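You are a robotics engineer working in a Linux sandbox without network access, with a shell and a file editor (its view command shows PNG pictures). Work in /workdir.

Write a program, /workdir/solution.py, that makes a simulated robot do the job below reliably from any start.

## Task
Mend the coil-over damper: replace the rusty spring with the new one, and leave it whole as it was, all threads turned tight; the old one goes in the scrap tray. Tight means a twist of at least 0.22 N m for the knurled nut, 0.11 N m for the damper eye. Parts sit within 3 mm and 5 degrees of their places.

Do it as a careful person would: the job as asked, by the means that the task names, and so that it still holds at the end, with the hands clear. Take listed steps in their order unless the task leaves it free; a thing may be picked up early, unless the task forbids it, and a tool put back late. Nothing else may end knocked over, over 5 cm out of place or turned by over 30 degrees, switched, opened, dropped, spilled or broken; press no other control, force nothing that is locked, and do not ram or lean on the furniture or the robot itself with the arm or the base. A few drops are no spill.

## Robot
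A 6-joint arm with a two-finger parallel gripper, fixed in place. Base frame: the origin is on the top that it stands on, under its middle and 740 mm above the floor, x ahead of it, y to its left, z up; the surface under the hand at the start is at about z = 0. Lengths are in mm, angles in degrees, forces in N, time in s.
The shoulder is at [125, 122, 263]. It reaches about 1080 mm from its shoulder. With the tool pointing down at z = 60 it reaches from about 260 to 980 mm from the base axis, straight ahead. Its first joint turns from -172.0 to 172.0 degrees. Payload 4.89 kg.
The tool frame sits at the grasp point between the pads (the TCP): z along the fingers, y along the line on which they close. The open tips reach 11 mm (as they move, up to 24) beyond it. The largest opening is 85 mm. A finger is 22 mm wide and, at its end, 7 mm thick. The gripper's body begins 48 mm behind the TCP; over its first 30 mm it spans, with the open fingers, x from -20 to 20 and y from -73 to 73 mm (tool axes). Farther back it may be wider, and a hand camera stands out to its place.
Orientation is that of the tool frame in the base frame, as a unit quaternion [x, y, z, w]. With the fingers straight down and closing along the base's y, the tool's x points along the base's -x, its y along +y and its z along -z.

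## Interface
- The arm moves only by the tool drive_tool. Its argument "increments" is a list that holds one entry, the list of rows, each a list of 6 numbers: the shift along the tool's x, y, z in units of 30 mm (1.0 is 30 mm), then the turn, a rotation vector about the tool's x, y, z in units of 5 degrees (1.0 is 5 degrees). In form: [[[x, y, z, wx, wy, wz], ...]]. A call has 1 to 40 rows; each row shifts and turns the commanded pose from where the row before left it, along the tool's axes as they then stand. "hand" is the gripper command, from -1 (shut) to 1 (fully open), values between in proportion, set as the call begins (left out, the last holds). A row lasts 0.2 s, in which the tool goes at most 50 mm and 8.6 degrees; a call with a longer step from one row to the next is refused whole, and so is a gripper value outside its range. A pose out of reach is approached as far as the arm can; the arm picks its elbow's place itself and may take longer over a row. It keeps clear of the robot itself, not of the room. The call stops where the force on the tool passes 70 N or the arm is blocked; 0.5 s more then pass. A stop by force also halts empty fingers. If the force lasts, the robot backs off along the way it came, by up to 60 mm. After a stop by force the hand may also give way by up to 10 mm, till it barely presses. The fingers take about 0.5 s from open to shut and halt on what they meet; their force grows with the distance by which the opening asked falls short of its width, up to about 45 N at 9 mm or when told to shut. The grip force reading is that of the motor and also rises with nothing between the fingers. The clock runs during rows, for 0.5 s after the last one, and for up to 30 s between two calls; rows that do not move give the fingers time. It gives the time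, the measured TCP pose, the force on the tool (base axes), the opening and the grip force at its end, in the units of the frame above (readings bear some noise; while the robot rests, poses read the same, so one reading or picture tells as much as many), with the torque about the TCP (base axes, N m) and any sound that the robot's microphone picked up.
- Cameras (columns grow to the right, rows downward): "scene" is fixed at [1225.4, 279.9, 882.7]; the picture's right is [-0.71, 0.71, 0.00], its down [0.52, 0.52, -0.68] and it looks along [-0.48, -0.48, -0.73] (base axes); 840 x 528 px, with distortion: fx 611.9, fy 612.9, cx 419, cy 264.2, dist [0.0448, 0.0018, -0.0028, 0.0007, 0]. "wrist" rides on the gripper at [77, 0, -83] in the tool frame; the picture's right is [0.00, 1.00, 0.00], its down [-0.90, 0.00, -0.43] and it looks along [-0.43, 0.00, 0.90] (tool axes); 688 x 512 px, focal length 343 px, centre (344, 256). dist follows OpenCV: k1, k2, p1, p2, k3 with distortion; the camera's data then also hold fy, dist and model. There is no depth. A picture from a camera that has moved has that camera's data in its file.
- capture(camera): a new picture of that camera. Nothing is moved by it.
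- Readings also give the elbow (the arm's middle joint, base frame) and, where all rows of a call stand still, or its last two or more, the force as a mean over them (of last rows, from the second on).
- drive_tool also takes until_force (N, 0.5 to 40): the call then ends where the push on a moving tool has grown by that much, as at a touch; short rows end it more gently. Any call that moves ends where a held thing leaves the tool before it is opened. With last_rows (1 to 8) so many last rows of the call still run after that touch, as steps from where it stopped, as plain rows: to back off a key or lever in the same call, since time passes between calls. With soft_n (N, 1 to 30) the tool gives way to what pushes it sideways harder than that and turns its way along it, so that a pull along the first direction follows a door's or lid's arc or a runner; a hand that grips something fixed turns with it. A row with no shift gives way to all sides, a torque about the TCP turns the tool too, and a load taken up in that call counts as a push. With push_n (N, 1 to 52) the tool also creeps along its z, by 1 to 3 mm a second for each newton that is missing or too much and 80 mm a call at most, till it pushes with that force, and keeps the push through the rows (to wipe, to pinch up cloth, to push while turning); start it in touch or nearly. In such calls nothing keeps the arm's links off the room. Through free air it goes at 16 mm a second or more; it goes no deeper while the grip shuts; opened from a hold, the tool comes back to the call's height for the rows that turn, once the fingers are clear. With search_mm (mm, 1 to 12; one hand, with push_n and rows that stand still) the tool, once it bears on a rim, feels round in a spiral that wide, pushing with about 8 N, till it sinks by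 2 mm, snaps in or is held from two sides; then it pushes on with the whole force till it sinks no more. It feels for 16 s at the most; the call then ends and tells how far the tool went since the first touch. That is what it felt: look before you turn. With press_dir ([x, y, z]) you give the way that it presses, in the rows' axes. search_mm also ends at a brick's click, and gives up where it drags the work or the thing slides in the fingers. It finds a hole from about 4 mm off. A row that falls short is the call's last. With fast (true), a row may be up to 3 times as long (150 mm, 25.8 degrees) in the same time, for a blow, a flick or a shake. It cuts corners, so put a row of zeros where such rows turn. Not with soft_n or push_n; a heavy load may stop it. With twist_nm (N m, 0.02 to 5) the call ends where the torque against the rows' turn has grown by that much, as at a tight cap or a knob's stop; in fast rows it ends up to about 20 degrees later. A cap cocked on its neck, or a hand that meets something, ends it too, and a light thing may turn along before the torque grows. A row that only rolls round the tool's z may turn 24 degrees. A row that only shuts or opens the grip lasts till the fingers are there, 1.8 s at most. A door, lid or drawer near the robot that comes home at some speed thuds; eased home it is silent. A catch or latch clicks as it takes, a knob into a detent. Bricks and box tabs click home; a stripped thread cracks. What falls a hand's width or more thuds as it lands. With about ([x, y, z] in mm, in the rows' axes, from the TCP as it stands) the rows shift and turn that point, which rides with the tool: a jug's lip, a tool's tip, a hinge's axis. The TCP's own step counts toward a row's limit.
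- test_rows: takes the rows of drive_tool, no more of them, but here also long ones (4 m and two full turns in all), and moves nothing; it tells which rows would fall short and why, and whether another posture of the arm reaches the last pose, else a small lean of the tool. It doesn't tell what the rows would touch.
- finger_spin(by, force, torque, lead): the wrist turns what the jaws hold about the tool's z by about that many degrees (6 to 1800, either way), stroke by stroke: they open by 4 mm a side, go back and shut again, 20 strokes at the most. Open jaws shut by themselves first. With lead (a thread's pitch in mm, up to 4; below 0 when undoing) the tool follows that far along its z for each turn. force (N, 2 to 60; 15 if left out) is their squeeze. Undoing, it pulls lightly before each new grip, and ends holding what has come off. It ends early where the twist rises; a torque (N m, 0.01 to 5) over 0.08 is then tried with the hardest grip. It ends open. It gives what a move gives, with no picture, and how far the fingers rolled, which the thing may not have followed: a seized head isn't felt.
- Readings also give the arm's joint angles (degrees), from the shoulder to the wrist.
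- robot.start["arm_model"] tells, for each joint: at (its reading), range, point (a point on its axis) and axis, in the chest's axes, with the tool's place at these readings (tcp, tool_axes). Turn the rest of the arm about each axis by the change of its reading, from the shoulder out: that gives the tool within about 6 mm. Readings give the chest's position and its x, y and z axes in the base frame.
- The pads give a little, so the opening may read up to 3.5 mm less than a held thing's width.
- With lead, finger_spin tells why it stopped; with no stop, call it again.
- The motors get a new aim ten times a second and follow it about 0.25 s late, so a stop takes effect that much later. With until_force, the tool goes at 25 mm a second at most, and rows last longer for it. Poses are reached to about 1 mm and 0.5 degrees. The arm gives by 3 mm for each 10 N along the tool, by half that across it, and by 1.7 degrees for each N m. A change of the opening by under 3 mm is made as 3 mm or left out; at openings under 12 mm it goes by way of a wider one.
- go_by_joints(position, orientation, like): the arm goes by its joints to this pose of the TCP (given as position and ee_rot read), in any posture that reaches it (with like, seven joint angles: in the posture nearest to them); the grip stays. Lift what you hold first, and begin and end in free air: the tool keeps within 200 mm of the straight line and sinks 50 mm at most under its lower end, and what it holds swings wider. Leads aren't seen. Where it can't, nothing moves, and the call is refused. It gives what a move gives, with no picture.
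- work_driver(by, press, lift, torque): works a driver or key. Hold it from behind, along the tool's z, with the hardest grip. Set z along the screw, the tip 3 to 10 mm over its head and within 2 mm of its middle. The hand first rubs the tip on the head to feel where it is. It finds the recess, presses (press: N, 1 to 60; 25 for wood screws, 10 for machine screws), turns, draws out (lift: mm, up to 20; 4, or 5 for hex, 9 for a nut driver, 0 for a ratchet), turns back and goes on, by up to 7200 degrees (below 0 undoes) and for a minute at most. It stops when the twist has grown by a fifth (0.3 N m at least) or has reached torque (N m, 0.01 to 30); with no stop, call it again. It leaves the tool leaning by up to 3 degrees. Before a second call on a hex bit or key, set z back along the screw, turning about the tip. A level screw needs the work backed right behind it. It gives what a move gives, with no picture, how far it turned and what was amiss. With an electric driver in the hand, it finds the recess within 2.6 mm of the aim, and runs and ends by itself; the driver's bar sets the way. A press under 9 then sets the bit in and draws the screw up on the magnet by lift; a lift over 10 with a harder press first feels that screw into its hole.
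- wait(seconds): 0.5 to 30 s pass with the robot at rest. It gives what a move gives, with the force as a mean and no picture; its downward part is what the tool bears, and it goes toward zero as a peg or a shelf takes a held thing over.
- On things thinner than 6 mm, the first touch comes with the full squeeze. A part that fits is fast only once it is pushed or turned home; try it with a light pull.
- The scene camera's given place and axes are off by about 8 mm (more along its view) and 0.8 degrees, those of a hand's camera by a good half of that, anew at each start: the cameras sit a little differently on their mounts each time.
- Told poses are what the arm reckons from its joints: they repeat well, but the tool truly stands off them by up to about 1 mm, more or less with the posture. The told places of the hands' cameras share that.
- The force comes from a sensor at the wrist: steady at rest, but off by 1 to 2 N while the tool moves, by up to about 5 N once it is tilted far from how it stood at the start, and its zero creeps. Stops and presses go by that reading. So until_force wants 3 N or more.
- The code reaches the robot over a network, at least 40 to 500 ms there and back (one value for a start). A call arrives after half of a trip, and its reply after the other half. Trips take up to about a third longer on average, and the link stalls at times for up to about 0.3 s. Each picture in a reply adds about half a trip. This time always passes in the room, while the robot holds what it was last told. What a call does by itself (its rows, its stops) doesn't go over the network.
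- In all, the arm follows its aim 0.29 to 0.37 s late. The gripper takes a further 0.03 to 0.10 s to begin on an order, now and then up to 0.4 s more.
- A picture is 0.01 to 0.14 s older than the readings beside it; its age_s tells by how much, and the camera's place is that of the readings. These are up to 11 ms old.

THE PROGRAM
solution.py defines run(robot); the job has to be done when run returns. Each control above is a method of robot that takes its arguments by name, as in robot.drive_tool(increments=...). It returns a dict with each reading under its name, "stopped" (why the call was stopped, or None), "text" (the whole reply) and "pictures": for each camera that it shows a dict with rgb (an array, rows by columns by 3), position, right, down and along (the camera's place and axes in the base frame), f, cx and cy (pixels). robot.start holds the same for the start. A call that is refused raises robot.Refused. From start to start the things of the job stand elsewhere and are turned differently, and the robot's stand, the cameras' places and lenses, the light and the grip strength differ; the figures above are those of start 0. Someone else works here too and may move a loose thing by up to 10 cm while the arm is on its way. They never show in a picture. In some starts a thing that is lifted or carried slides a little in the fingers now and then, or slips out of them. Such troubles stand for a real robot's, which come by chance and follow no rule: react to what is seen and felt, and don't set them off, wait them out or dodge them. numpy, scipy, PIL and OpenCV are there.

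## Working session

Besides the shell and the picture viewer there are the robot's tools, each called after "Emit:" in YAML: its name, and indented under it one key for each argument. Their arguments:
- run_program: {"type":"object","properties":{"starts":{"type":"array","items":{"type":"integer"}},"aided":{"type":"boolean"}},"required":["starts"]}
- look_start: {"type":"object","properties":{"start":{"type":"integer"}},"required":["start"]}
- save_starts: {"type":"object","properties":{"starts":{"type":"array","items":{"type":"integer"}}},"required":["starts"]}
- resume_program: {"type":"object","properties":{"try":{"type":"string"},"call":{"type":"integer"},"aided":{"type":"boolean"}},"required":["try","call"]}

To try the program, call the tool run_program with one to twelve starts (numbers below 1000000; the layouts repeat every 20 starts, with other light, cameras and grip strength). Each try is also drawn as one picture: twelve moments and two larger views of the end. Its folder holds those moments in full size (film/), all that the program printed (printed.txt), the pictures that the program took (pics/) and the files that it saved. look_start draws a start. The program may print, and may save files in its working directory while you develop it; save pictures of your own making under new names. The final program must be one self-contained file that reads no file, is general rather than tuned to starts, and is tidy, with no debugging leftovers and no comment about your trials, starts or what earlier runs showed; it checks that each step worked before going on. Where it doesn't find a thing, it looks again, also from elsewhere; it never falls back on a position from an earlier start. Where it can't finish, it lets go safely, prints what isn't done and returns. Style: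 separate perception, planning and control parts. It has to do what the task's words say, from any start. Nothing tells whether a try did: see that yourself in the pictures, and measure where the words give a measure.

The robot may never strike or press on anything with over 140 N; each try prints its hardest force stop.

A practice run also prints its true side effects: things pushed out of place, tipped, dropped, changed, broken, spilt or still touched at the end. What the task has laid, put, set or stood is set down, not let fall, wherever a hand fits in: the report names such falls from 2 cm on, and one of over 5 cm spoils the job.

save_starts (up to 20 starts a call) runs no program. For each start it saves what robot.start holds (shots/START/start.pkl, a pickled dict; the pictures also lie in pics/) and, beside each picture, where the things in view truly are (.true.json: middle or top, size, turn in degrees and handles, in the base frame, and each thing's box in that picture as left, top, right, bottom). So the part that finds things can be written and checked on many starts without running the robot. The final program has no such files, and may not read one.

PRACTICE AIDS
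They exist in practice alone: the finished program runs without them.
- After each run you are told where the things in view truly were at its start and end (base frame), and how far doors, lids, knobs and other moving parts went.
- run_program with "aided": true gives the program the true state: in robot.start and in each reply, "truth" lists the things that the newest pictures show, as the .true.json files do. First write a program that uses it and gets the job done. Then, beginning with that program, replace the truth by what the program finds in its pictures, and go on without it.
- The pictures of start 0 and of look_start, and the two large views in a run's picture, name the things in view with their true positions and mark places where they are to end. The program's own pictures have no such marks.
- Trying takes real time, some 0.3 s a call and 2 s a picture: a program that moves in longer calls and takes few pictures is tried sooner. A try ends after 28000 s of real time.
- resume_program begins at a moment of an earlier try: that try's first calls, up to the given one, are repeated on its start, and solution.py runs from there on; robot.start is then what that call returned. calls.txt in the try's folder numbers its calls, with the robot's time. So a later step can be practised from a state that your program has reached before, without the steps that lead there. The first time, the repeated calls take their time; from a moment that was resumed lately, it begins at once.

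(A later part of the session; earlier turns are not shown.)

```bash
cd /workdir; sed -n 520,1100p dev/main.py
```

```text
    return settle(views, LEAFLET_OUTLINE, guess, screens, (20, 20, 0, 0, 0, 5), (25, 25, 16, 10, 6, 3))


def find_leaflet(overview, views, near, screens):
    group = [(Solid(LEAFLET_FACE, colour='white'), np.eye(4)), (LEAFLET_OUTLINE, np.eye(4))]
    poses = scatter(grid(near, 520, 20), [spin(yaw) for yaw in range(0, 360, 8)])
    guess = hunt([overview, *views], group, poses, least=0.12, doubt=1)
    if guess is not None:
        pose, quality = fit_leaflet(views, guess, screens)
        if quality > 0.3:
            return pose


def fit_tray(views, guess, screens):
    return settle(views, TRAY_OUTLINE, guess, screens, (10, 10, 0, 0, 0, 8), (25, 16, 10, 6, 3))


def find_tray(views, near, radius, screens, least=0.3):
    guess = hunt(views, [(TRAY_OUTLINE, np.eye(4))], scatter(grid(near, radius, 12), UPRIGHT[:12]))
    if guess is not None:
        pose, quality = fit_tray(views, guess, screens)
        if quality > least:
            return pose


def find_body(views, solid, choices, screens):
    """The best fit to a body among several sets of poses: (pose, quality), or (None, 0)."""
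    guesses = [hunt(views, [(solid, np.eye(4))], poses, screens) for poses in choices if len(poses)]
    fits = [settle(views, solid, guess, screens) for guess in guesses if guess is not None]
    return max(fits, key=lambda fit: fit[1], default=(None, 0))


def loosen(views, solid, fit, screens, freedom):
    """A fit freed in height and tilt, as of a thing that leans on another, if that is clearly better."""
    free = settle(views, solid, fit[0], screens, (5, 5, freedom / 2, *[freedom] * 3), (20, 14, 10, 6, 4, 3, 2))
    return free if free[1] > fit[1] + 0.15 else fit


def measure_hold(view, part, tool, hold, gap):
    """The pose of a held part in the tool frame. It may have slid and swung between the pads, and if it has
    slid far, to the very fingertips, it may hang askew as well."""
    def slid(start, x):
        return nudge(start, (0, 0, 12), x[:3], (x[4], x[3], 0))

    def fit(start, askew):
        x, quality = refine([view], lambda x: ([(part.solid, tool @ slid(start, x))], None), (4, 0.3, 4, 3, askew),
                            reaches=(24, 14, 8, 5, 3, 2))
        return slid(start, x), quality

    def pinched(pose):
        return part.solid.distance(pose, box((-10, 0, 10), [0], tip_reach(gap) - np.array([0, 12, 24]))).min() < 0

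    near, quality = fit(hold, 0.05)
    unmoved = norm(apply(near, part.solid.middle) - apply(hold, part.solid.middle)) < 1.5
    if quality > (0.25 if unmoved else 0.33):
        return near
    slides = itertools.product(range(-16, 17, 4), [0], range(-8, 29, 4), range(-24, 25, 6), (-6, 0, 6))
    poses = [tool @ pose for pose in (slid(hold, x) for x in slides) if pinched(pose)]
    guess = hunt([view], [(part.solid, np.eye(4))], np.array(poses)) if poses else None
    far, far_quality = (hold, 0) if guess is None else fit(inv(tool) @ guess, 4)
    return far if far_quality > max(0.3, quality + 0.15) and pinched(far) else hold


def is_bench(views, points, screens):
    """Which points most of the pictures that show them show as bare bench top."""
    seen = np.array([view.shows(points, screens) for view in views])
    shares = np.array([sample(view.share('bench'), view.project(points)[None])[0] for view in views])
    return (shares * seen).sum(0) > 0.5 * seen.sum(0)


def bare_bench(views, centre, screens):
    """Points of a grid on the bench, and how far the bare top reaches round each."""
    line = np.arange(-450, 451, 10)
    points = box(line, line, [0]) + (*centre[:2], 0)
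    bare = is_bench(views, points, screens).reshape(len(line), -1).astype(np.uint8)
    bare = cv2.morphologyEx(bare, cv2.MORPH_CLOSE, np.ones((2, 2), np.uint8))
    return points, 10 * cv2.distanceTransform(np.pad(bare, 1), cv2.DIST_L2, 5)[1:-1, 1:-1].ravel()


def find_wall(views, leaflet, tray, screens):
    """The wall behind the leaflet, with y into it: square with the tray, where the bench top is seen to end."""
    axes = min((tray @ spin(turn) for turn in range(0, 360, 90)), key=lambda pose: pose[:3, 1] @ leaflet[:3, 1])
    line = np.arange(-700, 701, 10)
    bare = is_bench(views, apply(axes, box(line, line, [0])), screens).reshape(len(line), -1)
    behind = apply(inv(axes) @ leaflet, LEAFLET.corners)[:, 1].max()
    return axes @ frame((0, np.max(line[bare.sum(0) >= 8], initial=behind), 0))


# ======================================================================================================
# Planning
# ======================================================================================================

ANY_SWING = range(-135, 136, 15)    # angles between the tool and the axis of a gripped part


class World:
    """What is known of the bench. Things are kept as name or Part: (solid, pose)."""

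    def __init__(self):
        self.things = {}
        self.bench = None

    def put(self, part, pose):
        self.things[part] = part.solid, pose

    def pose(self, key):
        return self.things[key][1] if key in self.things else None

    def bodies(self, *left_out):
        return [body for key, body in self.things.items() if key not in left_out]

    def room(self, points, *left_out):
        """How far each point is from the nearest thing."""
        return np.min([solid.distance(pose, points) for solid, pose in self.bodies(*left_out)], 0)

    def bare(self, point):
        """How far the bare bench reaches round a point."""
        points, bare = self.bench
        return bare[norm(points[:, :2] - point[:2], axis=1).argmin()]

    def places(self, part, centre, radius, step):
        """Sets of poses that a part may have come to round a point, upright ones first, and on the rod."""
        points = grid(centre, radius, step)
        for key, size, height in (('tray', (85, 70), TRAY_FLOOR), ('damper', (50, 40), FOOT_TOP)):
            points[(np.abs(apply(inv(self.pose(key)), points)[:, :2]) < size).all(1), 2] = height
        points = points[(self.room(points + (0, 0, 8), part) > 3) & (norm(points, axis=1) > 300)]
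        on_rod = [self.pose('damper') @ rise(height) @ rest
                  for height in np.arange(part.seat, ROD_TOP + 1, 2) for rest in part.rests[0]]
        return [scatter(points, rests) for rests in part.rests] + [np.array(on_rod)]

    def on_rod(self, pose):
        return norm(pose[:2, 3] - self.pose('damper')[:2, 3]) < 10 and pose[2, 3] > 40 and tilt(pose) < 25

    def mounted(self, part):
        return part in self.things and self.on_rod(self.pose(part))

    def damper_keys(self):
        return ['damper'] + [key for key in self.things if self.mounted(key)]

    def in_tray(self, part, pose):
        middle = apply(inv(self.pose('tray')) @ pose, part.solid.middle)
        return (np.abs(middle[:2]) < (65, 50)).all() and part.solid.heights(pose)[0] < 15

    def tray_keys(self):
        """The tray and what would move with it."""
        def over(solid, pose):
            return (np.abs(apply(inv(self.pose('tray')) @ pose, solid.middle)[:2]) < (85, 70)).all()

        return [key for key, body in self.things.items() if over(*body)]

    def tray_goals(self, part):
        """Poses for a part in the tray, upright ones and those near its middle first."""
        tray = self.pose('tray')
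        return [tray @ frame(spot) @ rest for rests in (UPRIGHT, part.lying)
                for spot in box((0, -25, 25), [0], [TRAY_FLOOR]) for rest in rests]

    def bench_goals(self, part, rests, reach, near=None):
        """Poses for a part on the bare bench, with this much room round them, near a pose or else the damper."""
        near = self.pose('damper') if near is None else near
        points, bare = self.bench
        room = self.room(points + (0, 0, 10), part)
        cost = (norm(points[:, :2] - near[:2, 3], axis=1) + 0.5 * np.abs(norm(points, axis=1) - 650)
                + 5 * (reach - np.minimum(room, bare + 25)).clip(0) + 1e6 * (np.minimum(room, bare) < 50))
        spots = []
        while len(spots) < 4 and cost.min() < 1e6:
            spots.append(points[cost.argmin()])
            cost[norm(points - spots[-1], axis=1) < 70] = 1e6
        if not spots:
            raise Setback('there is no free place on the bench')
        return [frame(spot) @ rest for spot in spots for rest in rests]

    def block(self, point):
        points, bare = self.bench
        bare[norm(points[:, :2] - point[:2], axis=1) < 80] = 0


class Kinematics:
    """The arm's build, to tell whether tool poses are in reach and where the links then are."""

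    def __init__(self, start):
        model = start['arm_model']
        points, across = np.array(model['point']), np.array(model['axis'][1])
        self.shoulder = points[0] + start['chest position']
        self.upper_arm, self.forearm = (norm(np.cross(points[b] - points[a], across)) for a, b in ((1, 3), (3, 4)))
        self.side, self.wrist_side = (points[5] - points[0]) @ across, (points[5] - points[4]) @ across
        along = np.array(model['tool_axes'][2])
        self.length = (model['tcp'] - points[5]) @ along
        self.neck = norm(model['tcp'] - self.length * along - points[5])

    def wrists(self, tools):
        """For many tool poses: the three corners of the wrist, and whether the arm gets there."""
        along = tools[:, :3, 2]
        centre = tools[:, :3, 3] - self.length * along
        x, y, _ = (centre - self.shoulder).T
        swing = np.arctan2(y, x) - np.arcsin(np.minimum(1, self.side / np.hypot(x, y)))
        across = np.stack([-np.sin(swing), np.cos(swing), 0 * swing], 1)
        neck = np.cross(across, along)
        neck /= norm(neck, axis=1, keepdims=True)
        corner = centre + self.neck * neck
        span = norm(corner - self.side * across - self.shoulder, axis=1)
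        rolled = (neck * tools[:, :3, 0]).sum(1) < math.cos(math.radians(169))
        reached = (span < self.upper_arm + self.forearm - 12) & (np.hypot(x, y) > 270) & ~rolled
        return corner - self.wrist_side * across, corner, centre, reached

    def links(self, tool):
        """Points along the forearm and wrist with the tool at this pose, or None if it is out of reach."""
        *corners, reached = (values[0] for values in self.wrists(tool[None]))
        if not reached:
            return None
        line = corners[0] - self.shoulder
        span = norm(line)
        ahead = min((span ** 2 + self.upper_arm ** 2 - self.forearm ** 2) / (2 * span), self.upper_arm)
        up = np.cross(line, np.cross((0, 0, 1), line))
        elbow = self.shoulder + ahead * line / span + math.sqrt(self.upper_arm ** 2 - ahead ** 2) * up / norm(up)
        chain = np.array([elbow, *corners, apply(tool, (0, 0, -150))])
        return np.linspace(chain[:-1], chain[1:], 8).reshape(-1, 3)


@dataclass
class Plan:
    tool: np.ndarray    # where the tool grips
    gap: float          # its opening on the way there
    width: float        # its opening on the part
    hold: np.ndarray    # the part's pose in the tool frame


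class Planner:
    """Chooses grasps and ways that keep the hand, its load and the arm clear of the known things."""

    def __init__(self, world, kinematics):
        self.world, self.kinematics = world, kinematics
        self.balked = []

    def clearance(self, tool, gap, load=None, left_out=()):
        """Least distance to the known things, and least height over the bench; both negative out of reach."""
        links = self.kinematics.links(tool)
        if links is None:
            return -1, -1
        points = [apply(tool, HAND.skin), apply(tool, fingers(round(gap)).skin)]
        if load:
            points += [apply(rise(-sag) @ tool @ load[1], load[0].solid.skin) for sag in (0, SAG)]
        points = np.vstack([*points, links])
        thickness = np.r_[np.zeros(len(points) - len(links)), np.full(len(links), LINK_RADIUS + 0.0)]
        gaps = [(solid.distance(pose, points) - thickness).min() for solid, pose in self.world.bodies(*left_out)]
        return min(gaps, default=999), (points[:, 2] - 1.2 * thickness).min()

    def ladder(self, tool):
        """Tool poses from this one upward, drawn in toward the base where the arm's reach ends."""
        rungs, inward = [tool], -tool[:2, 3] / norm(tool[:2, 3])
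        while len(rungs) < 2 or rungs[-1][2, 3] < 415:
            tries = np.array([frame((*(way * inward), 25)) @ rungs[-1] for way in range(0, 41, 5)])
            reached = self.kinematics.wrists(tries)[-1]
            if not reached.any():
                break
            rungs.append(tries[reached.argmax()])
        return rungs

    def route(self, start, goal, gap, load):
        """Tool poses that lead up, across and down to the goal, no higher than need be, or None."""
        def clear(tool):
            room, height = self.clearance(tool, gap, load)
            return room > 10 and height > 20

        def climbs(end):
            rungs = self.ladder(end)
            free = [clear(rung) for rung in rungs] + [False]
            first = int(np.argmax(free))
            return [rungs[:last + 1] for last in range(first, free.index(False, first))]

        pairs = itertools.product(climbs(start), climbs(goal))
        for up, down in sorted(pairs, key=lambda pair: len(pair[0]) + len(pair[1])):
            across = glide(up[-1], down[-1], 20)
            if all(clear(across[index]) for index in np.argsort(np.arange(len(across)) * 0.618 % 1)):
                return up[1:] + glide(up[-1], down[-1]) + down[-2::-1]
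        return None

    def vantages(self, point):
        """Tool poses from which the hand camera has a clear sight of a point, near and upright ones first."""
        leans = [(size, heading(point) + side) for size in (25, 45) for side in (0, 40, -40)]
        options = itertools.product((110, 170, 240, 320), [(0, 0), *leans], (0, 90), (0, 70, -70, 140, -140))
        for height, (size, way), short, turn in sorted(options, key=lambda option: option[0] + 4 * option[1][0]):
            tool = posture(point, easy_yaw(point) + turn, size * spin(way)[:2, 0]) @ frame((short, 0, -height))
            camera = apply(tool, CAMERA)
            aside = point + 0.1 * (camera - point) + box((-12, 12), (-12, 12), [0])
            if (short < 0.5 * height and min(self.clearance(tool, 85)) > 20
                    and not any(solid.hides(pose, camera, aside).any() for solid, pose in self.world.bodies())):
                yield tool

    def vantage_pair(self, point):
        """Two vantages with lines of sight well apart, or as many as there are."""
        def sight(tool):
            return apply(tool, CAMERA) - point

        def merit(tool):
            return norm(np.cross(sight(tool), sight(tools[0]))) / norm(sight(tool)) ** 2

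        tools = list(itertools.islice(self.vantages(point), 10))
        return [max(tools[1:], key=merit), tools[0]] if len(tools) > 1 else tools

    def strain(self, part, pose, tool, gap):
        """How awkward it is to have the tool at a part in this pose; infinite where it can't be."""
        left_out = [part] + (self.world.damper_keys() if self.world.on_rod(pose) else [])
        room, height = self.clearance(tool, gap, left_out=left_out)
        above = min(self.clearance(rise(lift) @ tool, gap, left_out=left_out)[0] for lift in (25, 55, 85))
        if min(room, above) < 3 or height < 1.2:
            return math.inf
        return 2 * max(0, 22 - room) + 40 * sum(norm(other[:3, 3] - tool[:3, 3]) < 15
                                                and abs(other[:3, 1] @ tool[:3, 1]) > 0.9 for other in self.balked)

    def grasps(self, part, pose, swings):
        """Ways to grip a part with the closing line about level: (tool, width, the part's pose, cost)."""
        ends = [pose] + [pose @ part.flip] * (part.symmetric and not part.thread)
        floor = part.solid.heights(pose)[0]
        for end, turn, swing, station in itertools.product(ends, range(0, 360, 15 if part.round else 90),
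                                                           swings, part.stations):
            grasp, width = part.grasp(turn, swing, station)
            tool = end @ grasp
            usual = station == part.stations[0]
            if tilt(tool) > 119 and abs(tool[2, 1]) < 0.25 and (usual or abs(swing) > 40):
                tool = rise(max(0, floor + 1.8 - fingers(width).heights(tool)[0])) @ tool
                yield tool, width, end @ spin(turn - 90) if part.round else end, 15 * (not usual)

    def effort(self, tools):
        """For many tool poses: how far they are from hanging straight down with the camera well off the bench;
        infinite where they can't be had."""
        wrists = tools[:, :2, 3] - 240 * tools[:, :2, 2]
        yaws = np.degrees(np.arctan2(-tools[:, 0, 1], tools[:, 1, 1]) - np.arctan2(wrists[:, 1], wrists[:, 0]))
        leans = np.degrees(np.arccos(np.clip(-tools[:, 2, 2], -1, 1)))
        barred = (leans > 66) | (np.abs(tools[:, 2, 1]) > 0.3) | ~self.kinematics.wrists(tools)[-1]
        low_camera = (70 - tools[:, 2] @ (*CAMERA, 1)).clip(0)
        return np.where(barred, np.inf, 0.08 * np.abs(wrap(yaws + 11)) + leans + leans ** 2 / 200 + low_camera)

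    def destination(self, part, hold, width, goals, spare=0):
        """The easiest of these poses for a held part (earlier ones are preferred) and its cost, or None.
        It will do if the part can be brought to within the spare height over it."""
        tools = rise(spare) @ np.array(goals) @ inv(hold)
        costs = self.effort(tools) + np.linspace(0, 10, len(goals))
        best, least = None, math.inf
        for index in np.argsort(costs)[:40]:
            if costs[index] >= least:
                break
            cost = costs[index] + self.strain(part, goals[index], tools[index], min(85, width + 16))
            if cost < least:
                best, least = goals[index], cost
        return best, least

    def transfer(self, part, goals, swings, current):
        """The easiest Plan that takes a part from where it is to one of the goals, or None.

        With no swing allowed, as for threads, the tool stays on the part's axis and grips across its y."""
        options = []
        for tool, width, pose, cost in self.grasps(part, self.world.pose(part), swings):
            if any(swings) or width == part.widths[0]:
                cost += self.effort(tool[None])[0] + 0.04 * norm(turn_of(tool @ inv(current)))
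                options.append((cost + self.effort(np.array(goals) @ inv(pose) @ tool).min(), cost, tool, width, pose))
        best, least = None, math.inf
        for bound, cost, tool, width, pose in sorted(options, key=lambda option: option[0]):
            if bound >= least:
                break
            strain, gap = min((self.strain(part, pose, tool, gap) + narrow, gap)
                              for gap, narrow in ((min(85, width + 26), 0), (width + 11, 25)))
            if bound + strain < least:
                total = cost + strain + self.destination(part, inv(tool) @ pose, width, goals)[1]
                if total < least:
                    best, least = Plan(tool, gap, width, inv(tool) @ pose), total
        return best

    def can_stand_up(self, part, pose):
        """Whether a part that lies in this pose can be gripped in such a way that it can be stood up."""
        return any(self.effort(tool[None])[0] + self.strain(part, pose, tool, min(85, width + 26)) < math.inf
                   for tool, width, _, _ in self.grasps(part, pose, (-45, 45)))

    def drag(self, part):
        """A tool pose with the shut fingertips on a part's far side, and a shift that draws it clear; or None."""
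        def room(shift):
            return self.world.room(skin + shift, part).min()

        def cost(shift):
            end = middle + shift
            return 0.7 * max(800, norm(end[:2])) - min(60, room(shift)) - min(80, self.world.bare(end))

        pose = self.world.pose(part)
        skin, middle = apply(pose, part.solid.skin), apply(pose, part.solid.middle)
        shifts = [shift for shift in np.pad(50 * circle(16), ((0, 0), (0, 1)))
                  if min(room(share * shift) for share in (0.2, 0.5, 1)) > min(room(0), 3) - 1]
        top = (*middle[:2], skin[:, 2].max())
        tools = np.array([posture(top, yaw, lean) @ rise(-tip_reach(0)) for yaw in range(0, 360, 30)
                          for lean in np.vstack([(0, 0), *(size * circle(8) for size in (15, 30, 45, 60))])])
        tools = [tool for tool in tools[np.argsort(self.effort(tools))] if self.strain(part, pose, tool, 0) < math.inf]
        for back, shift, tool in itertools.product((0.7, 0), sorted(shifts, key=cost)[:5], tools):
            tool = frame(back * shift * ((skin - middle) @ shift).min() / (shift @ shift)) @ tool
            if all(self.strain(part, pose, frame(share * shift) @ tool, 0) < math.inf for share in (0, 0.3, 0.6, 1)):
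                return tool, shift
        return None

    def slide(self, goal, gap):
        """Tool poses that slide the tray to a goal, pinched by one of its walls, or None."""
        world, tray, moving = self.world, self.world.pose('tray'), self.world.tray_keys()
        shift, turn = goal[:3, 3] - tray[:3, 3], wrap(heading(goal[:, 0]) - heading(tray[:, 0]), 180)
        way = np.array([nudge(tray, tray[:3, 3], step * shift / 20, (0, 0, step * turn / 20)) for step in range(21)])
        room = [world.room(apply(pose, TRAY.skin), 'leaflet', *moving).min() for pose in way]
        if min(room) < min(0, room[0]) - 3:
            return None
        grips = [spin(side) @ frame((along * length, wall, TRAY_RIM - 18)) @ spin(about) @ pitch(180 + swing)
                 for side, wall, length in ((0, 68, 56), (90, 83, 41), (180, 68, 56), (270, 83, 41))
                 for along in (-1, -0.9, -0.5, 0, 0.5, 0.9, 1) for about in (0, 180) for swing in range(-45, 46, 3)]
        paths = [way @ grip @ rise(-tip_reach(0)) for grip in grips]
        costs = [self.effort(path).mean() for path in paths]
        for index in np.argsort(costs)[:np.isfinite(costs).sum()]:
            path = paths[index]
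            if self.strain(None, tray, path[0], gap) < 35 and all(
                    min(self.clearance(tool, gap, left_out=moving)) > 5 for tool in [*path[::4], rise(50) @ path[-1]]):
                return list(path)
        return None


# ======================================================================================================
# Control
# ======================================================================================================

class Arm:
    """Drives the robot by poses. It keeps track of the commanded pose, since the rows are steps from that."""

    STILL = [0.0] * 6
    WRIST_RANGE = 162
    GIVE = 0.3  # mm for each newton along the tool

    def __init__(self, robot):
        self.robot, self.state = robot, robot.start
        self.aim, self.readings = self.pose, 1
        self.width = None       # opening on what is held
        self.idle_twist = 0.0   # what the torque sensor reads with nothing touched

    @property
    def pose(self):
        return frame(self.state['position'], Rotation.from_quat(self.state['ee_rot']).as_rotvec(degrees=True))

    @property
    def gap(self):
        return float(np.clip(self.state['finger_gap'], 0, 85))

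    @property
    def lift_force(self):
        return self.state.get('mean force', self.state['wrist_force'])[2]

    @property
    def twist(self):
        return self.state['ft_torque'][2] - self.idle_twist

    def tare(self):
        """With nothing touched: follow the creeping zero of the torque sensor."""
        self.idle_twist += self.twist / 4

    def yaw_limits(self):
        middle = angles(self.pose)[0] + self.state['joint angles'][-1]
        return middle - self.WRIST_RANGE, middle + self.WRIST_RANGE

    def send(self, rows, **options):
        """Run rows; False if they were cut short."""
        for first in range(0, len(rows), 40):
            batch = np.round(rows[first:first + 40], 5)
            self.state = self.robot.drive_tool(increments=[batch.tolist()], **options)
            done = not self.state['stopped'] and 'out of reach' not in self.state['text']
            if done and 'push_n' not in options:
                for row in batch:
                    self.aim = self.aim @ frame(row[:3] * 30, row[3:] * 5)
            else:
                self.aim, self.readings = self.pose, 1
            if self.width and self.gap < self.width - 6:
                self.width = None
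                raise Setback('the part slipped out of the fingers')
            if not done:
                return False
        return True

    def follow(self, poses, still=0, **options):
        steps = [inv(before) @ after for before, after in zip([self.aim, *poses], poses)]
        rows = [[*(step[:3, 3] / 30), *(turn_of(step) / 5)] for step in steps]
        return self.send(rows + [self.STILL] * still, **options)

    def fly(self, poses, **options):
        """Follow poses through free air, where the measured pose also tells about the commanded one."""
        if not self.follow(poses, still=1, **options):
            raise Setback('the arm was stopped on its way')
        self.readings += 1
        gain, error = max(0.15, 1 / self.readings), inv(self.aim) @ self.pose
        self.aim = self.aim @ frame(gain * error[:3, 3], gain * turn_of(error))

    def feel(self, goal, step=3, force=4):
        """Go slowly toward a pose; True if something was touched on the way."""
        return not self.follow(glide(self.aim, goal, step), still=1, until_force=force)

    def lift(self, height, step=10, still=0):
        return self.follow(glide(self.aim, rise(height) @ self.aim, step), still)

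    def bear(self, force):
        """Sink or rise in small steps, by 4 mm at most, till the tool bears down with about this force."""
        way = 1 if self.lift_force > force else -1
        for _ in range(8):
            self.lift(0.5 * way, still=3)
            if way * (force - self.lift_force) > 0:
                break
        self.aim = rise(self.pose[2, 3] - self.GIVE * force - self.aim[2, 3]) @ self.aim

    def roll(self, angle, step=23, still=0, **options):
        """Turn about the tool's own axis, anticlockwise as seen from above."""
        count = max(1, math.ceil(abs(angle) / step))
        return self.send([[0, 0, 0, 0, 0, -angle / count / 5]] * count + [self.STILL] * still, **options)

    def search(self, radius, force):
        self.send([self.STILL] * 5, push_n=force, search_mm=radius,
                  press_dir=(-self.aim[2, :3]).round(3).tolist())

    def open(self, gap):
        self.width = None
        self.send([self.STILL] * 3, hand=min(1.0, gap / 42.5 - 1))

    def grip(self, width):
        self.send([self.STILL] * 4, hand=-1.0)
        if abs(self.gap - width) > 4:
            raise Setback('the fingers did not close on the part')
        self.width = self.gap

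    def wait(self, seconds):
        self.state = self.robot.wait(seconds=seconds)


class Mechanic:
    """The job itself: looks, has the planner choose, moves the arm and checks what came of it."""

    def __init__(self, robot):
        self.robot, self.arm, self.world = robot, Arm(robot), World()
        self.planner = Planner(self.world, Kinematics(robot.start))
        self.mount, self.cast = np.eye(4), None     # of the hand camera
        self.load = None        # (part, its pose in the tool frame)
        self.last_seen = {}     # where parts were that have to be looked for
        self.tray_home = None   # where the tray belongs
        self.fallen = False     # a part has fallen, and may have knocked the tray aside
        self.flaws = []         # what was done, but not as it should be

    # ---- moving and looking

    def travel(self, goal):
        path = self.planner.route(self.arm.aim, goal, self.arm.gap, self.load)
        if path is None:
            raise Setback('there is no clear way')
        self.arm.fly(path)

    def look(self, hide_load=True):
        tool = self.arm.pose
        screens = [(fingers(round(self.arm.gap)), tool)]
        if hide_load and self.load:
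            screens.append((self.load[0].solid, tool @ self.load[1]))
        return View(self.robot.capture(camera='wrist')['pictures']['wrist'], screens, self.mount, self.cast)

    def overview(self):
        return View(self.robot.capture(camera='scene')['pictures']['scene'])

    def look_from(self, tool):
        self.travel(tool)
        return self.look()

    def spot_damper(self, overview):
        """A first idea of the damper's place, from the fixed camera's view or else by looking round."""
        guess = find_damper([overview])
        here = self.arm.aim[:3, 3].clip((-np.inf, -np.inf, 430))
        for turn in (0, -50, 50, -100, 100):
            if guess is None:
                guess = find_damper([self.look_from(posture(here, easy_yaw(here) + turn))])
        if guess is None:
            raise Setback('the damper is not to be seen')
        return guess[:3, 3]

    def view_from_afar(self, overview):
        """Wide views of the bench, till they show the damper, the tray and the leaflet or there are no more.
        Notes where the leaflet stands, to keep clear of it; returns the views and the damper's rough place."""
        guess = self.spot_damper(overview)
        facing, views, damper = frame(guess, (0, 0, heading(guess))), [], None
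        for offset in ((-170, 0), (-40, 100), (-70, -70), (-260, 120), (-260, -100)):
            views.append(self.look_from(posture(apply(facing, (*offset, 430)), heading(guess))))
            damper = find_damper(views) if len(views) > 1 else None
```

```bash
cd /workdir; sed -n 1100,1400p dev/main.py
```

```text
            damper = find_damper(views) if len(views) > 1 else None
            if damper is not None:
                screens = [(part.solid, damper @ rise(part.seat)) for part in (EYE, RETAINER, OLD_SPRING)]
                leaflet = find_leaflet(overview, views, damper[:3, 3], screens)
                if leaflet is not None:
                    self.world.things['leaflet'] = LEAFLET, leaflet
                    if find_tray(views, damper[:3, 3], 600, screens) is not None:
                        break
        if damper is None:
            raise Setback('the damper is not to be seen')
        return views, damper

    def view_from_close(self, damper):
        """Look at the damper from all sides, which also calibrates the hand camera; returns the two upper views."""
        middle = easy_yaw(damper[:3, 3])
        views = []
        for height, turns in ((320, (-45, 135)), (215, (135, 45, -45, -135))):
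            views += [self.look_from(posture((*damper[:2, 3], height), middle + turn)) for turn in turns]
            damper, self.mount, quality = calibrate(views, damper)
            if quality < 0.5:
                raise Setback('the damper does not look as expected')
        self.world.things['damper'] = DAMPER, damper
        for part in (OLD_SPRING, RETAINER, NUT, EYE):
            self.world.put(part, damper @ rise(part.seat))
        return views[:2]

    def survey(self):
        """Find the things on the bench and the free room between them."""
        world = self.world
        world.things.clear()
        self.mount, self.cast = np.eye(4), None
        overview = self.overview()
        views, guess = self.view_from_afar(overview)
        self.cast = np.median([view.cast for view in views], 0)
        views += self.view_from_close(guess)
        for view in views:
            view.pose = view.told @ self.mount
        centre = world.pose('damper')[:3, 3]
        leaflet = find_leaflet(overview, views, centre, world.bodies('leaflet'))
        if leaflet is not None:
            world.things['leaflet'] = LEAFLET, leaflet
        self.tray_home = find_tray(views, centre, 600, world.bodies())
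        if self.tray_home is None:
            raise Setback('the scrap tray is not to be seen')
        world.things['tray'] = TRAY, self.tray_home
        if 'leaflet' in world.things:
            world.things['wall'] = WALL, find_wall(views, world.pose('leaflet'), self.tray_home, world.bodies())
        around = [scatter(grid(centre, 600, 5), [np.eye(4)])]
        for key, solid in ((NEW_SPRING, NEW_SPRING.solid), ('spacer', SPACER)):
            pose, quality = find_body(views, solid, around, world.bodies())
            if quality > 0.5:
                world.things[key] = solid, pose
        world.bench = bare_bench(views, centre, world.bodies())
        if world.bench[1].max() < 60:
            raise Setback('no bare bench is to be seen')
        self.last_seen[NEW_SPRING] = centre
        self.locate(NEW_SPRING)

    def views_over(self, centre, offsets):
        """Views from above, at those of these (x, y, turn) from a point where there is room for the arm."""
        for x, y, turn in offsets:
            point = centre + (x, y, 0)
            point = point * min(1, 820 / norm(point[:2]))
            tool = posture((*point[:2], 330), easy_yaw(point) + turn)
            if min(self.planner.clearance(tool, 85)) > 15:
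                yield self.look_from(tool)

    def near_views(self, part, offsets):
        """Views from above where a part was last seen, each with poses that it may have there."""
        centre = self.last_seen[part]
        for view in self.views_over(centre, offsets):
            self.track_tray([view])
            self.track_leaflet([view])
            yield view, np.vstack(self.world.places(part, centre, 450, max(5, part.solid.radius / 5)))

    def far_views(self, part):
        """The fixed camera's view, with poses on the open bench that a part may have rolled to, a region at a time."""
        self.withdraw()
        view = self.overview()
        for way in [(0, 0), *(700 * circle(6))]:
            poses = np.vstack(self.world.places(part, self.last_seen[part] + (*way, 0), 450, 7))
            yield view, poses[view.amid_bench(poses[:, :3, 3])]

    def locate(self, part):
        """Make sure that a part's pose is known, looking for it from more and more places."""
        if part in self.world.things:
            return
        tried = []
        for view, poses in itertools.chain(self.near_views(part, [(0, 0, turn) for turn in (0, 130, -130)]),
                                           self.far_views(part),
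                                           self.near_views(part, [(*(200 * way), 0) for way in circle(6)])):
            for _ in range(2):
                for other in tried:
                    poses = poses[norm(poses[:, :2, 3] - other, axis=1) > 50]
                guess = hunt([view], [(part.solid, np.eye(4))], poses, self.world.bodies()) if len(poses) else None
                if guess is None:
                    break
                if self.inspect(part, apply(guess, part.solid.middle)):
                    return
                tried.append(guess[:2, 3])
            tried = tried[-2:]
        raise Setback(f'the {part.name} is not to be seen')

    def inspect(self, part, point):
        """Look closely at a point from two sides and note the part's pose if it is there."""
        world = self.world
        views = [self.look_from(tool) for tool in self.planner.vantage_pair(point)
                 if self.planner.route(self.arm.aim, tool, self.arm.gap, None)]
        fit = find_body(views, part.solid, world.places(part, point, 70, 3), world.bodies())
        if fit[0] is None:
            return False
        pose, quality = loosen(views, part.solid, fit, world.bodies(), 15)
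        room = world.room(apply(pose, [part.solid.middle]), *['tray'] * (quality > 0.7))
        if quality > part.likeness and (world.on_rod(pose) or room > 2):
            world.put(part, pose)
        return part in world.things

    def recheck(self, part):
        """Look at a part from where the hand is and update its pose; returns how far off that was."""
        def offset(pose):
            return norm(apply(pose, part.solid.corners) - apply(known, part.solid.corners), axis=1).max()

        known, views = self.world.pose(part), [self.look()]
        pose, quality = settle(views, part.solid, known, self.world.bodies(part))
        if quality < part.likeness + (0.1 if offset(pose) > 2 else -0.1):   # to confirm a pose takes less
            pose = self.refind(part, views, (pose, quality))
        if part.symmetric and tilt(inv(known) @ pose) > 90:
            pose = pose @ part.flip
        change = inv(known) @ pose
        if part.round and tilt(change) < 30:
            pose = pose @ spin(-heading(change[:, 0]))
        self.world.put(part, pose)
        return offset(pose)

    def refind(self, part, views, fit):
        """The pose of a part that fits badly where it should be: it may lean, or have been moved."""
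        world, known, screens = self.world, self.world.pose(part), self.world.bodies(part)
        fit = loosen(views, part.solid, fit, screens, 4)
        if fit[1] < part.likeness + 0.1 and not world.on_rod(known):
            upright, lying, *_ = world.places(part, known[:3, 3], 140, 3)
            found = find_body(views, part.solid, [lying if 45 < tilt(known) < 135 else upright], screens)
            fit = found if found[1] > fit[1] + 0.15 else fit
        if fit[1] < part.likeness:
            self.lose(part)
            raise Setback(f'the {part.name} is not where it was')
        return fit[0]

    def lose(self, part):
        self.last_seen[part] = apply(self.world.things.pop(part)[1], part.solid.middle)

    def track_tray(self, views):
        """Note where the tray is now; True if it has been moved. Unless a fall may have done that, it stays there."""
        known, screens = self.world.pose('tray'), self.world.bodies('tray')
        pose, quality = fit_tray(views, known, screens)
        if quality < 0.8:
            pose = find_tray(views, known[:3, 3], 140, screens, max(0.3, quality + 0.15))
        if pose is None or norm(pose[:2, 3] - known[:2, 3]) < 10:
            return False
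        self.world.things['tray'] = TRAY, pose
        if not self.fallen:
            self.tray_home = pose
        return True

    def tray_is_home(self):
        """Look at the tray from three sides and note where it is; True if that is about where it belongs."""
        views = list(self.views_over(self.tray_home[:3, 3], [(0, 0, turn) for turn in (0, 70, -70)]))
        pose = find_tray(views, self.tray_home[:3, 3], 220, self.world.bodies('tray'))
        if pose is None:
            raise Stuck('the scrap tray is not to be seen')
        self.world.things['tray'] = TRAY, pose
        change = inv(self.tray_home) @ pose
        return norm(change[:2, 3]) < 35 and abs(wrap(heading(change[:, 0]), 180)) < 20

    def track_leaflet(self, views):
        if 'leaflet' in self.world.things:
            pose, quality = fit_leaflet(views, self.world.pose('leaflet'), self.world.bodies('leaflet'))
            if quality > 0.7:
                self.world.things['leaflet'] = LEAFLET, pose

    def check_hold(self):
        """See how the held part sits in the fingers."""
        part, before = self.load
        hold = measure_hold(self.look(hide_load=False), part, self.arm.pose, before, self.arm.gap)
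        slide = apply(hold, part.solid.middle) - apply(before, part.solid.middle)
        if norm(slide) > 12:
            self.load = part, frame(slide) @ before
            raise Setback(f'the {part.name} has slid too far in the fingers')
        self.load = part, hold

    # ---- taking and setting down

    def approach(self, part, goals, swings):
        """Hover over a part, ready for a grasp that suits one of the goals; returns the Plan."""
        arm, world, steady = self.arm, self.world, False
        for _ in range(6):
            plan = self.planner.transfer(part, goals, swings, arm.aim)
            if plan is None:
                raise Setback(f'the {part.name} cannot be gripped where it is')
            if steady and norm(plan.tool[:2, 3] - arm.aim[:2, 3]) < 6 and norm(turn_of(plan.tool @ inv(arm.aim))) < 12:
                return plan
            lift = part.solid.heights(world.pose(part))[1] + 16 - fingers(round(plan.gap)).heights(plan.tool)[0]
            if abs(arm.gap - plan.gap) > 3:
                arm.open(plan.gap)
            self.travel(rise(lift) @ plan.tool)
            steady = part.thread and world.mounted(part) or self.recheck(part) < 6
        raise Setback(f'the {part.name} does not keep still')

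    def take(self, part, goals, swings):
        """Grip a part so that it can go to one of the goals, and lift it clear."""
        arm, world = self.arm, self.world
        plan = self.approach(part, goals, swings)
        on_rod = world.mounted(part)
        arm.fly(glide(arm.aim, rise(arm.aim[2, 3] - plan.tool[2, 3]) @ plan.tool))
        if arm.feel(plan.tool) or norm(arm.pose[:3, 3] - plan.tool[:3, 3]) > 3:
            self.planner.balked.append(plan.tool)
            self.lose(part)
            raise Setback(f'the fingers did not get to the {part.name}')
        if on_rod and part.thread:
            plan.hold = self.unscrew(part)
        elif self.recheck(part) > 5:
            raise Setback(f'the {part.name} has moved')
        else:
            arm.grip(plan.width)
        del world.things[part]
        self.load = part, plan.hold
        if not arm.lift(ROD_TOP + 15 - self.foot() if on_rod else 25, step=8):
            raise Setback(f'the {part.name} is caught')
        self.check_hold()

    def choose(self, goals):
        """The easiest of these poses for the held part; if need be, one where the hand may touch down first."""
        for spare in (0, 7, SAG):
            goal = self.planner.destination(*self.load, self.arm.gap, goals, spare)[0]
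            if goal is not None:
                return goal
        raise Setback(f'the {self.load[0].name} cannot be brought there as it is held')

    def carry(self, goal, lift):
        """Bring the held part to hang this far over a pose, allowing for how it sits in the fingers."""
        self.travel(rise(lift + SAG) @ goal @ inv(self.load[1]))
        for _ in range(2):
            self.check_hold()
            self.arm.fly(glide(self.arm.aim, rise(lift) @ goal @ inv(self.load[1]), 8))

    def foot(self):
        part, hold = self.load
        return part.solid.heights(self.arm.pose @ hold)[0]

    def lower(self, floor, slack):
        """Lower the held part till it touches; True if that was about at the floor's height."""
        arm = self.arm
        touched = self.foot() - floor > 8 and arm.feel(rise(floor + 6 - self.foot()) @ arm.aim)
        touched = touched or arm.feel(rise(floor - slack - 3 - self.foot()) @ arm.aim, step=1.2, force=3)
        return touched and abs(self.foot() - floor) < slack

    def release(self):
        """Open the fingers and rise clear of the part."""
        arm, (part, hold) = self.arm, self.load
        pose, self.load = arm.pose @ hold, None
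        self.world.put(part, pose)
        arm.open(min(85, arm.gap + 16))
        top = max(part.solid.heights(pose)[1], ROD_TOP * self.world.on_rod(pose))
        arm.lift(top + 16 - fingers(round(arm.gap)).heights(arm.aim)[0])

    def leave(self, goal):
        """Let go of a part that has touched down at about this pose, and see that it has stayed."""
        part = self.load[0]
        self.release()
        shift = apply(self.world.pose(part), part.solid.middle) - apply(goal, part.solid.middle)
        self.world.put(part, frame((*shift[:2], 0)) @ goal)
        self.recheck(part)

    def set_down(self, goals):
        goal = self.choose(goals)
        self.carry(goal, 16)
        if not self.lower(0, 8):
            self.world.block(goal[:3, 3])
            raise Setback('something is in the way on the bench')
        self.leave(goal)

    def put_aside(self):
        """Set the held part down as it hangs, by feel alone, on the nearest free bench."""
        arm, world, (part, hold) = self.arm, self.world, self.load
        if world.on_rod(arm.pose @ hold):
            arm.lift(max(0, ROD_TOP + 15 - self.foot()))
        if self.foot() > SAG:
            closing = arm.pose[:3, 1]
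            level = frame(turn=np.degrees(np.cross(closing, closing * (1, 1, 0)) / norm(closing[:2])))
            hanging = part.resting(frame(turn=turn_of(level @ arm.pose @ hold)))
            goal = self.choose(world.bench_goals(part, [turn @ hanging for turn in UPRIGHT], 90, arm.pose @ hold))
            self.travel(rise(16 + SAG) @ goal @ inv(hold))
        self.lower(0, 2 * SAG)
        if self.foot() > SAG:
            world.block(apply(arm.pose @ hold, part.solid.middle))
            raise Setback('something is in the way on the bench')
        self.release()
        self.lose(part)

    def rearrange(self, part):
        """Bring a part that lies badly to open bench: upright if that can be done, else on its side."""
        world, planner = self.world, self.planner
```

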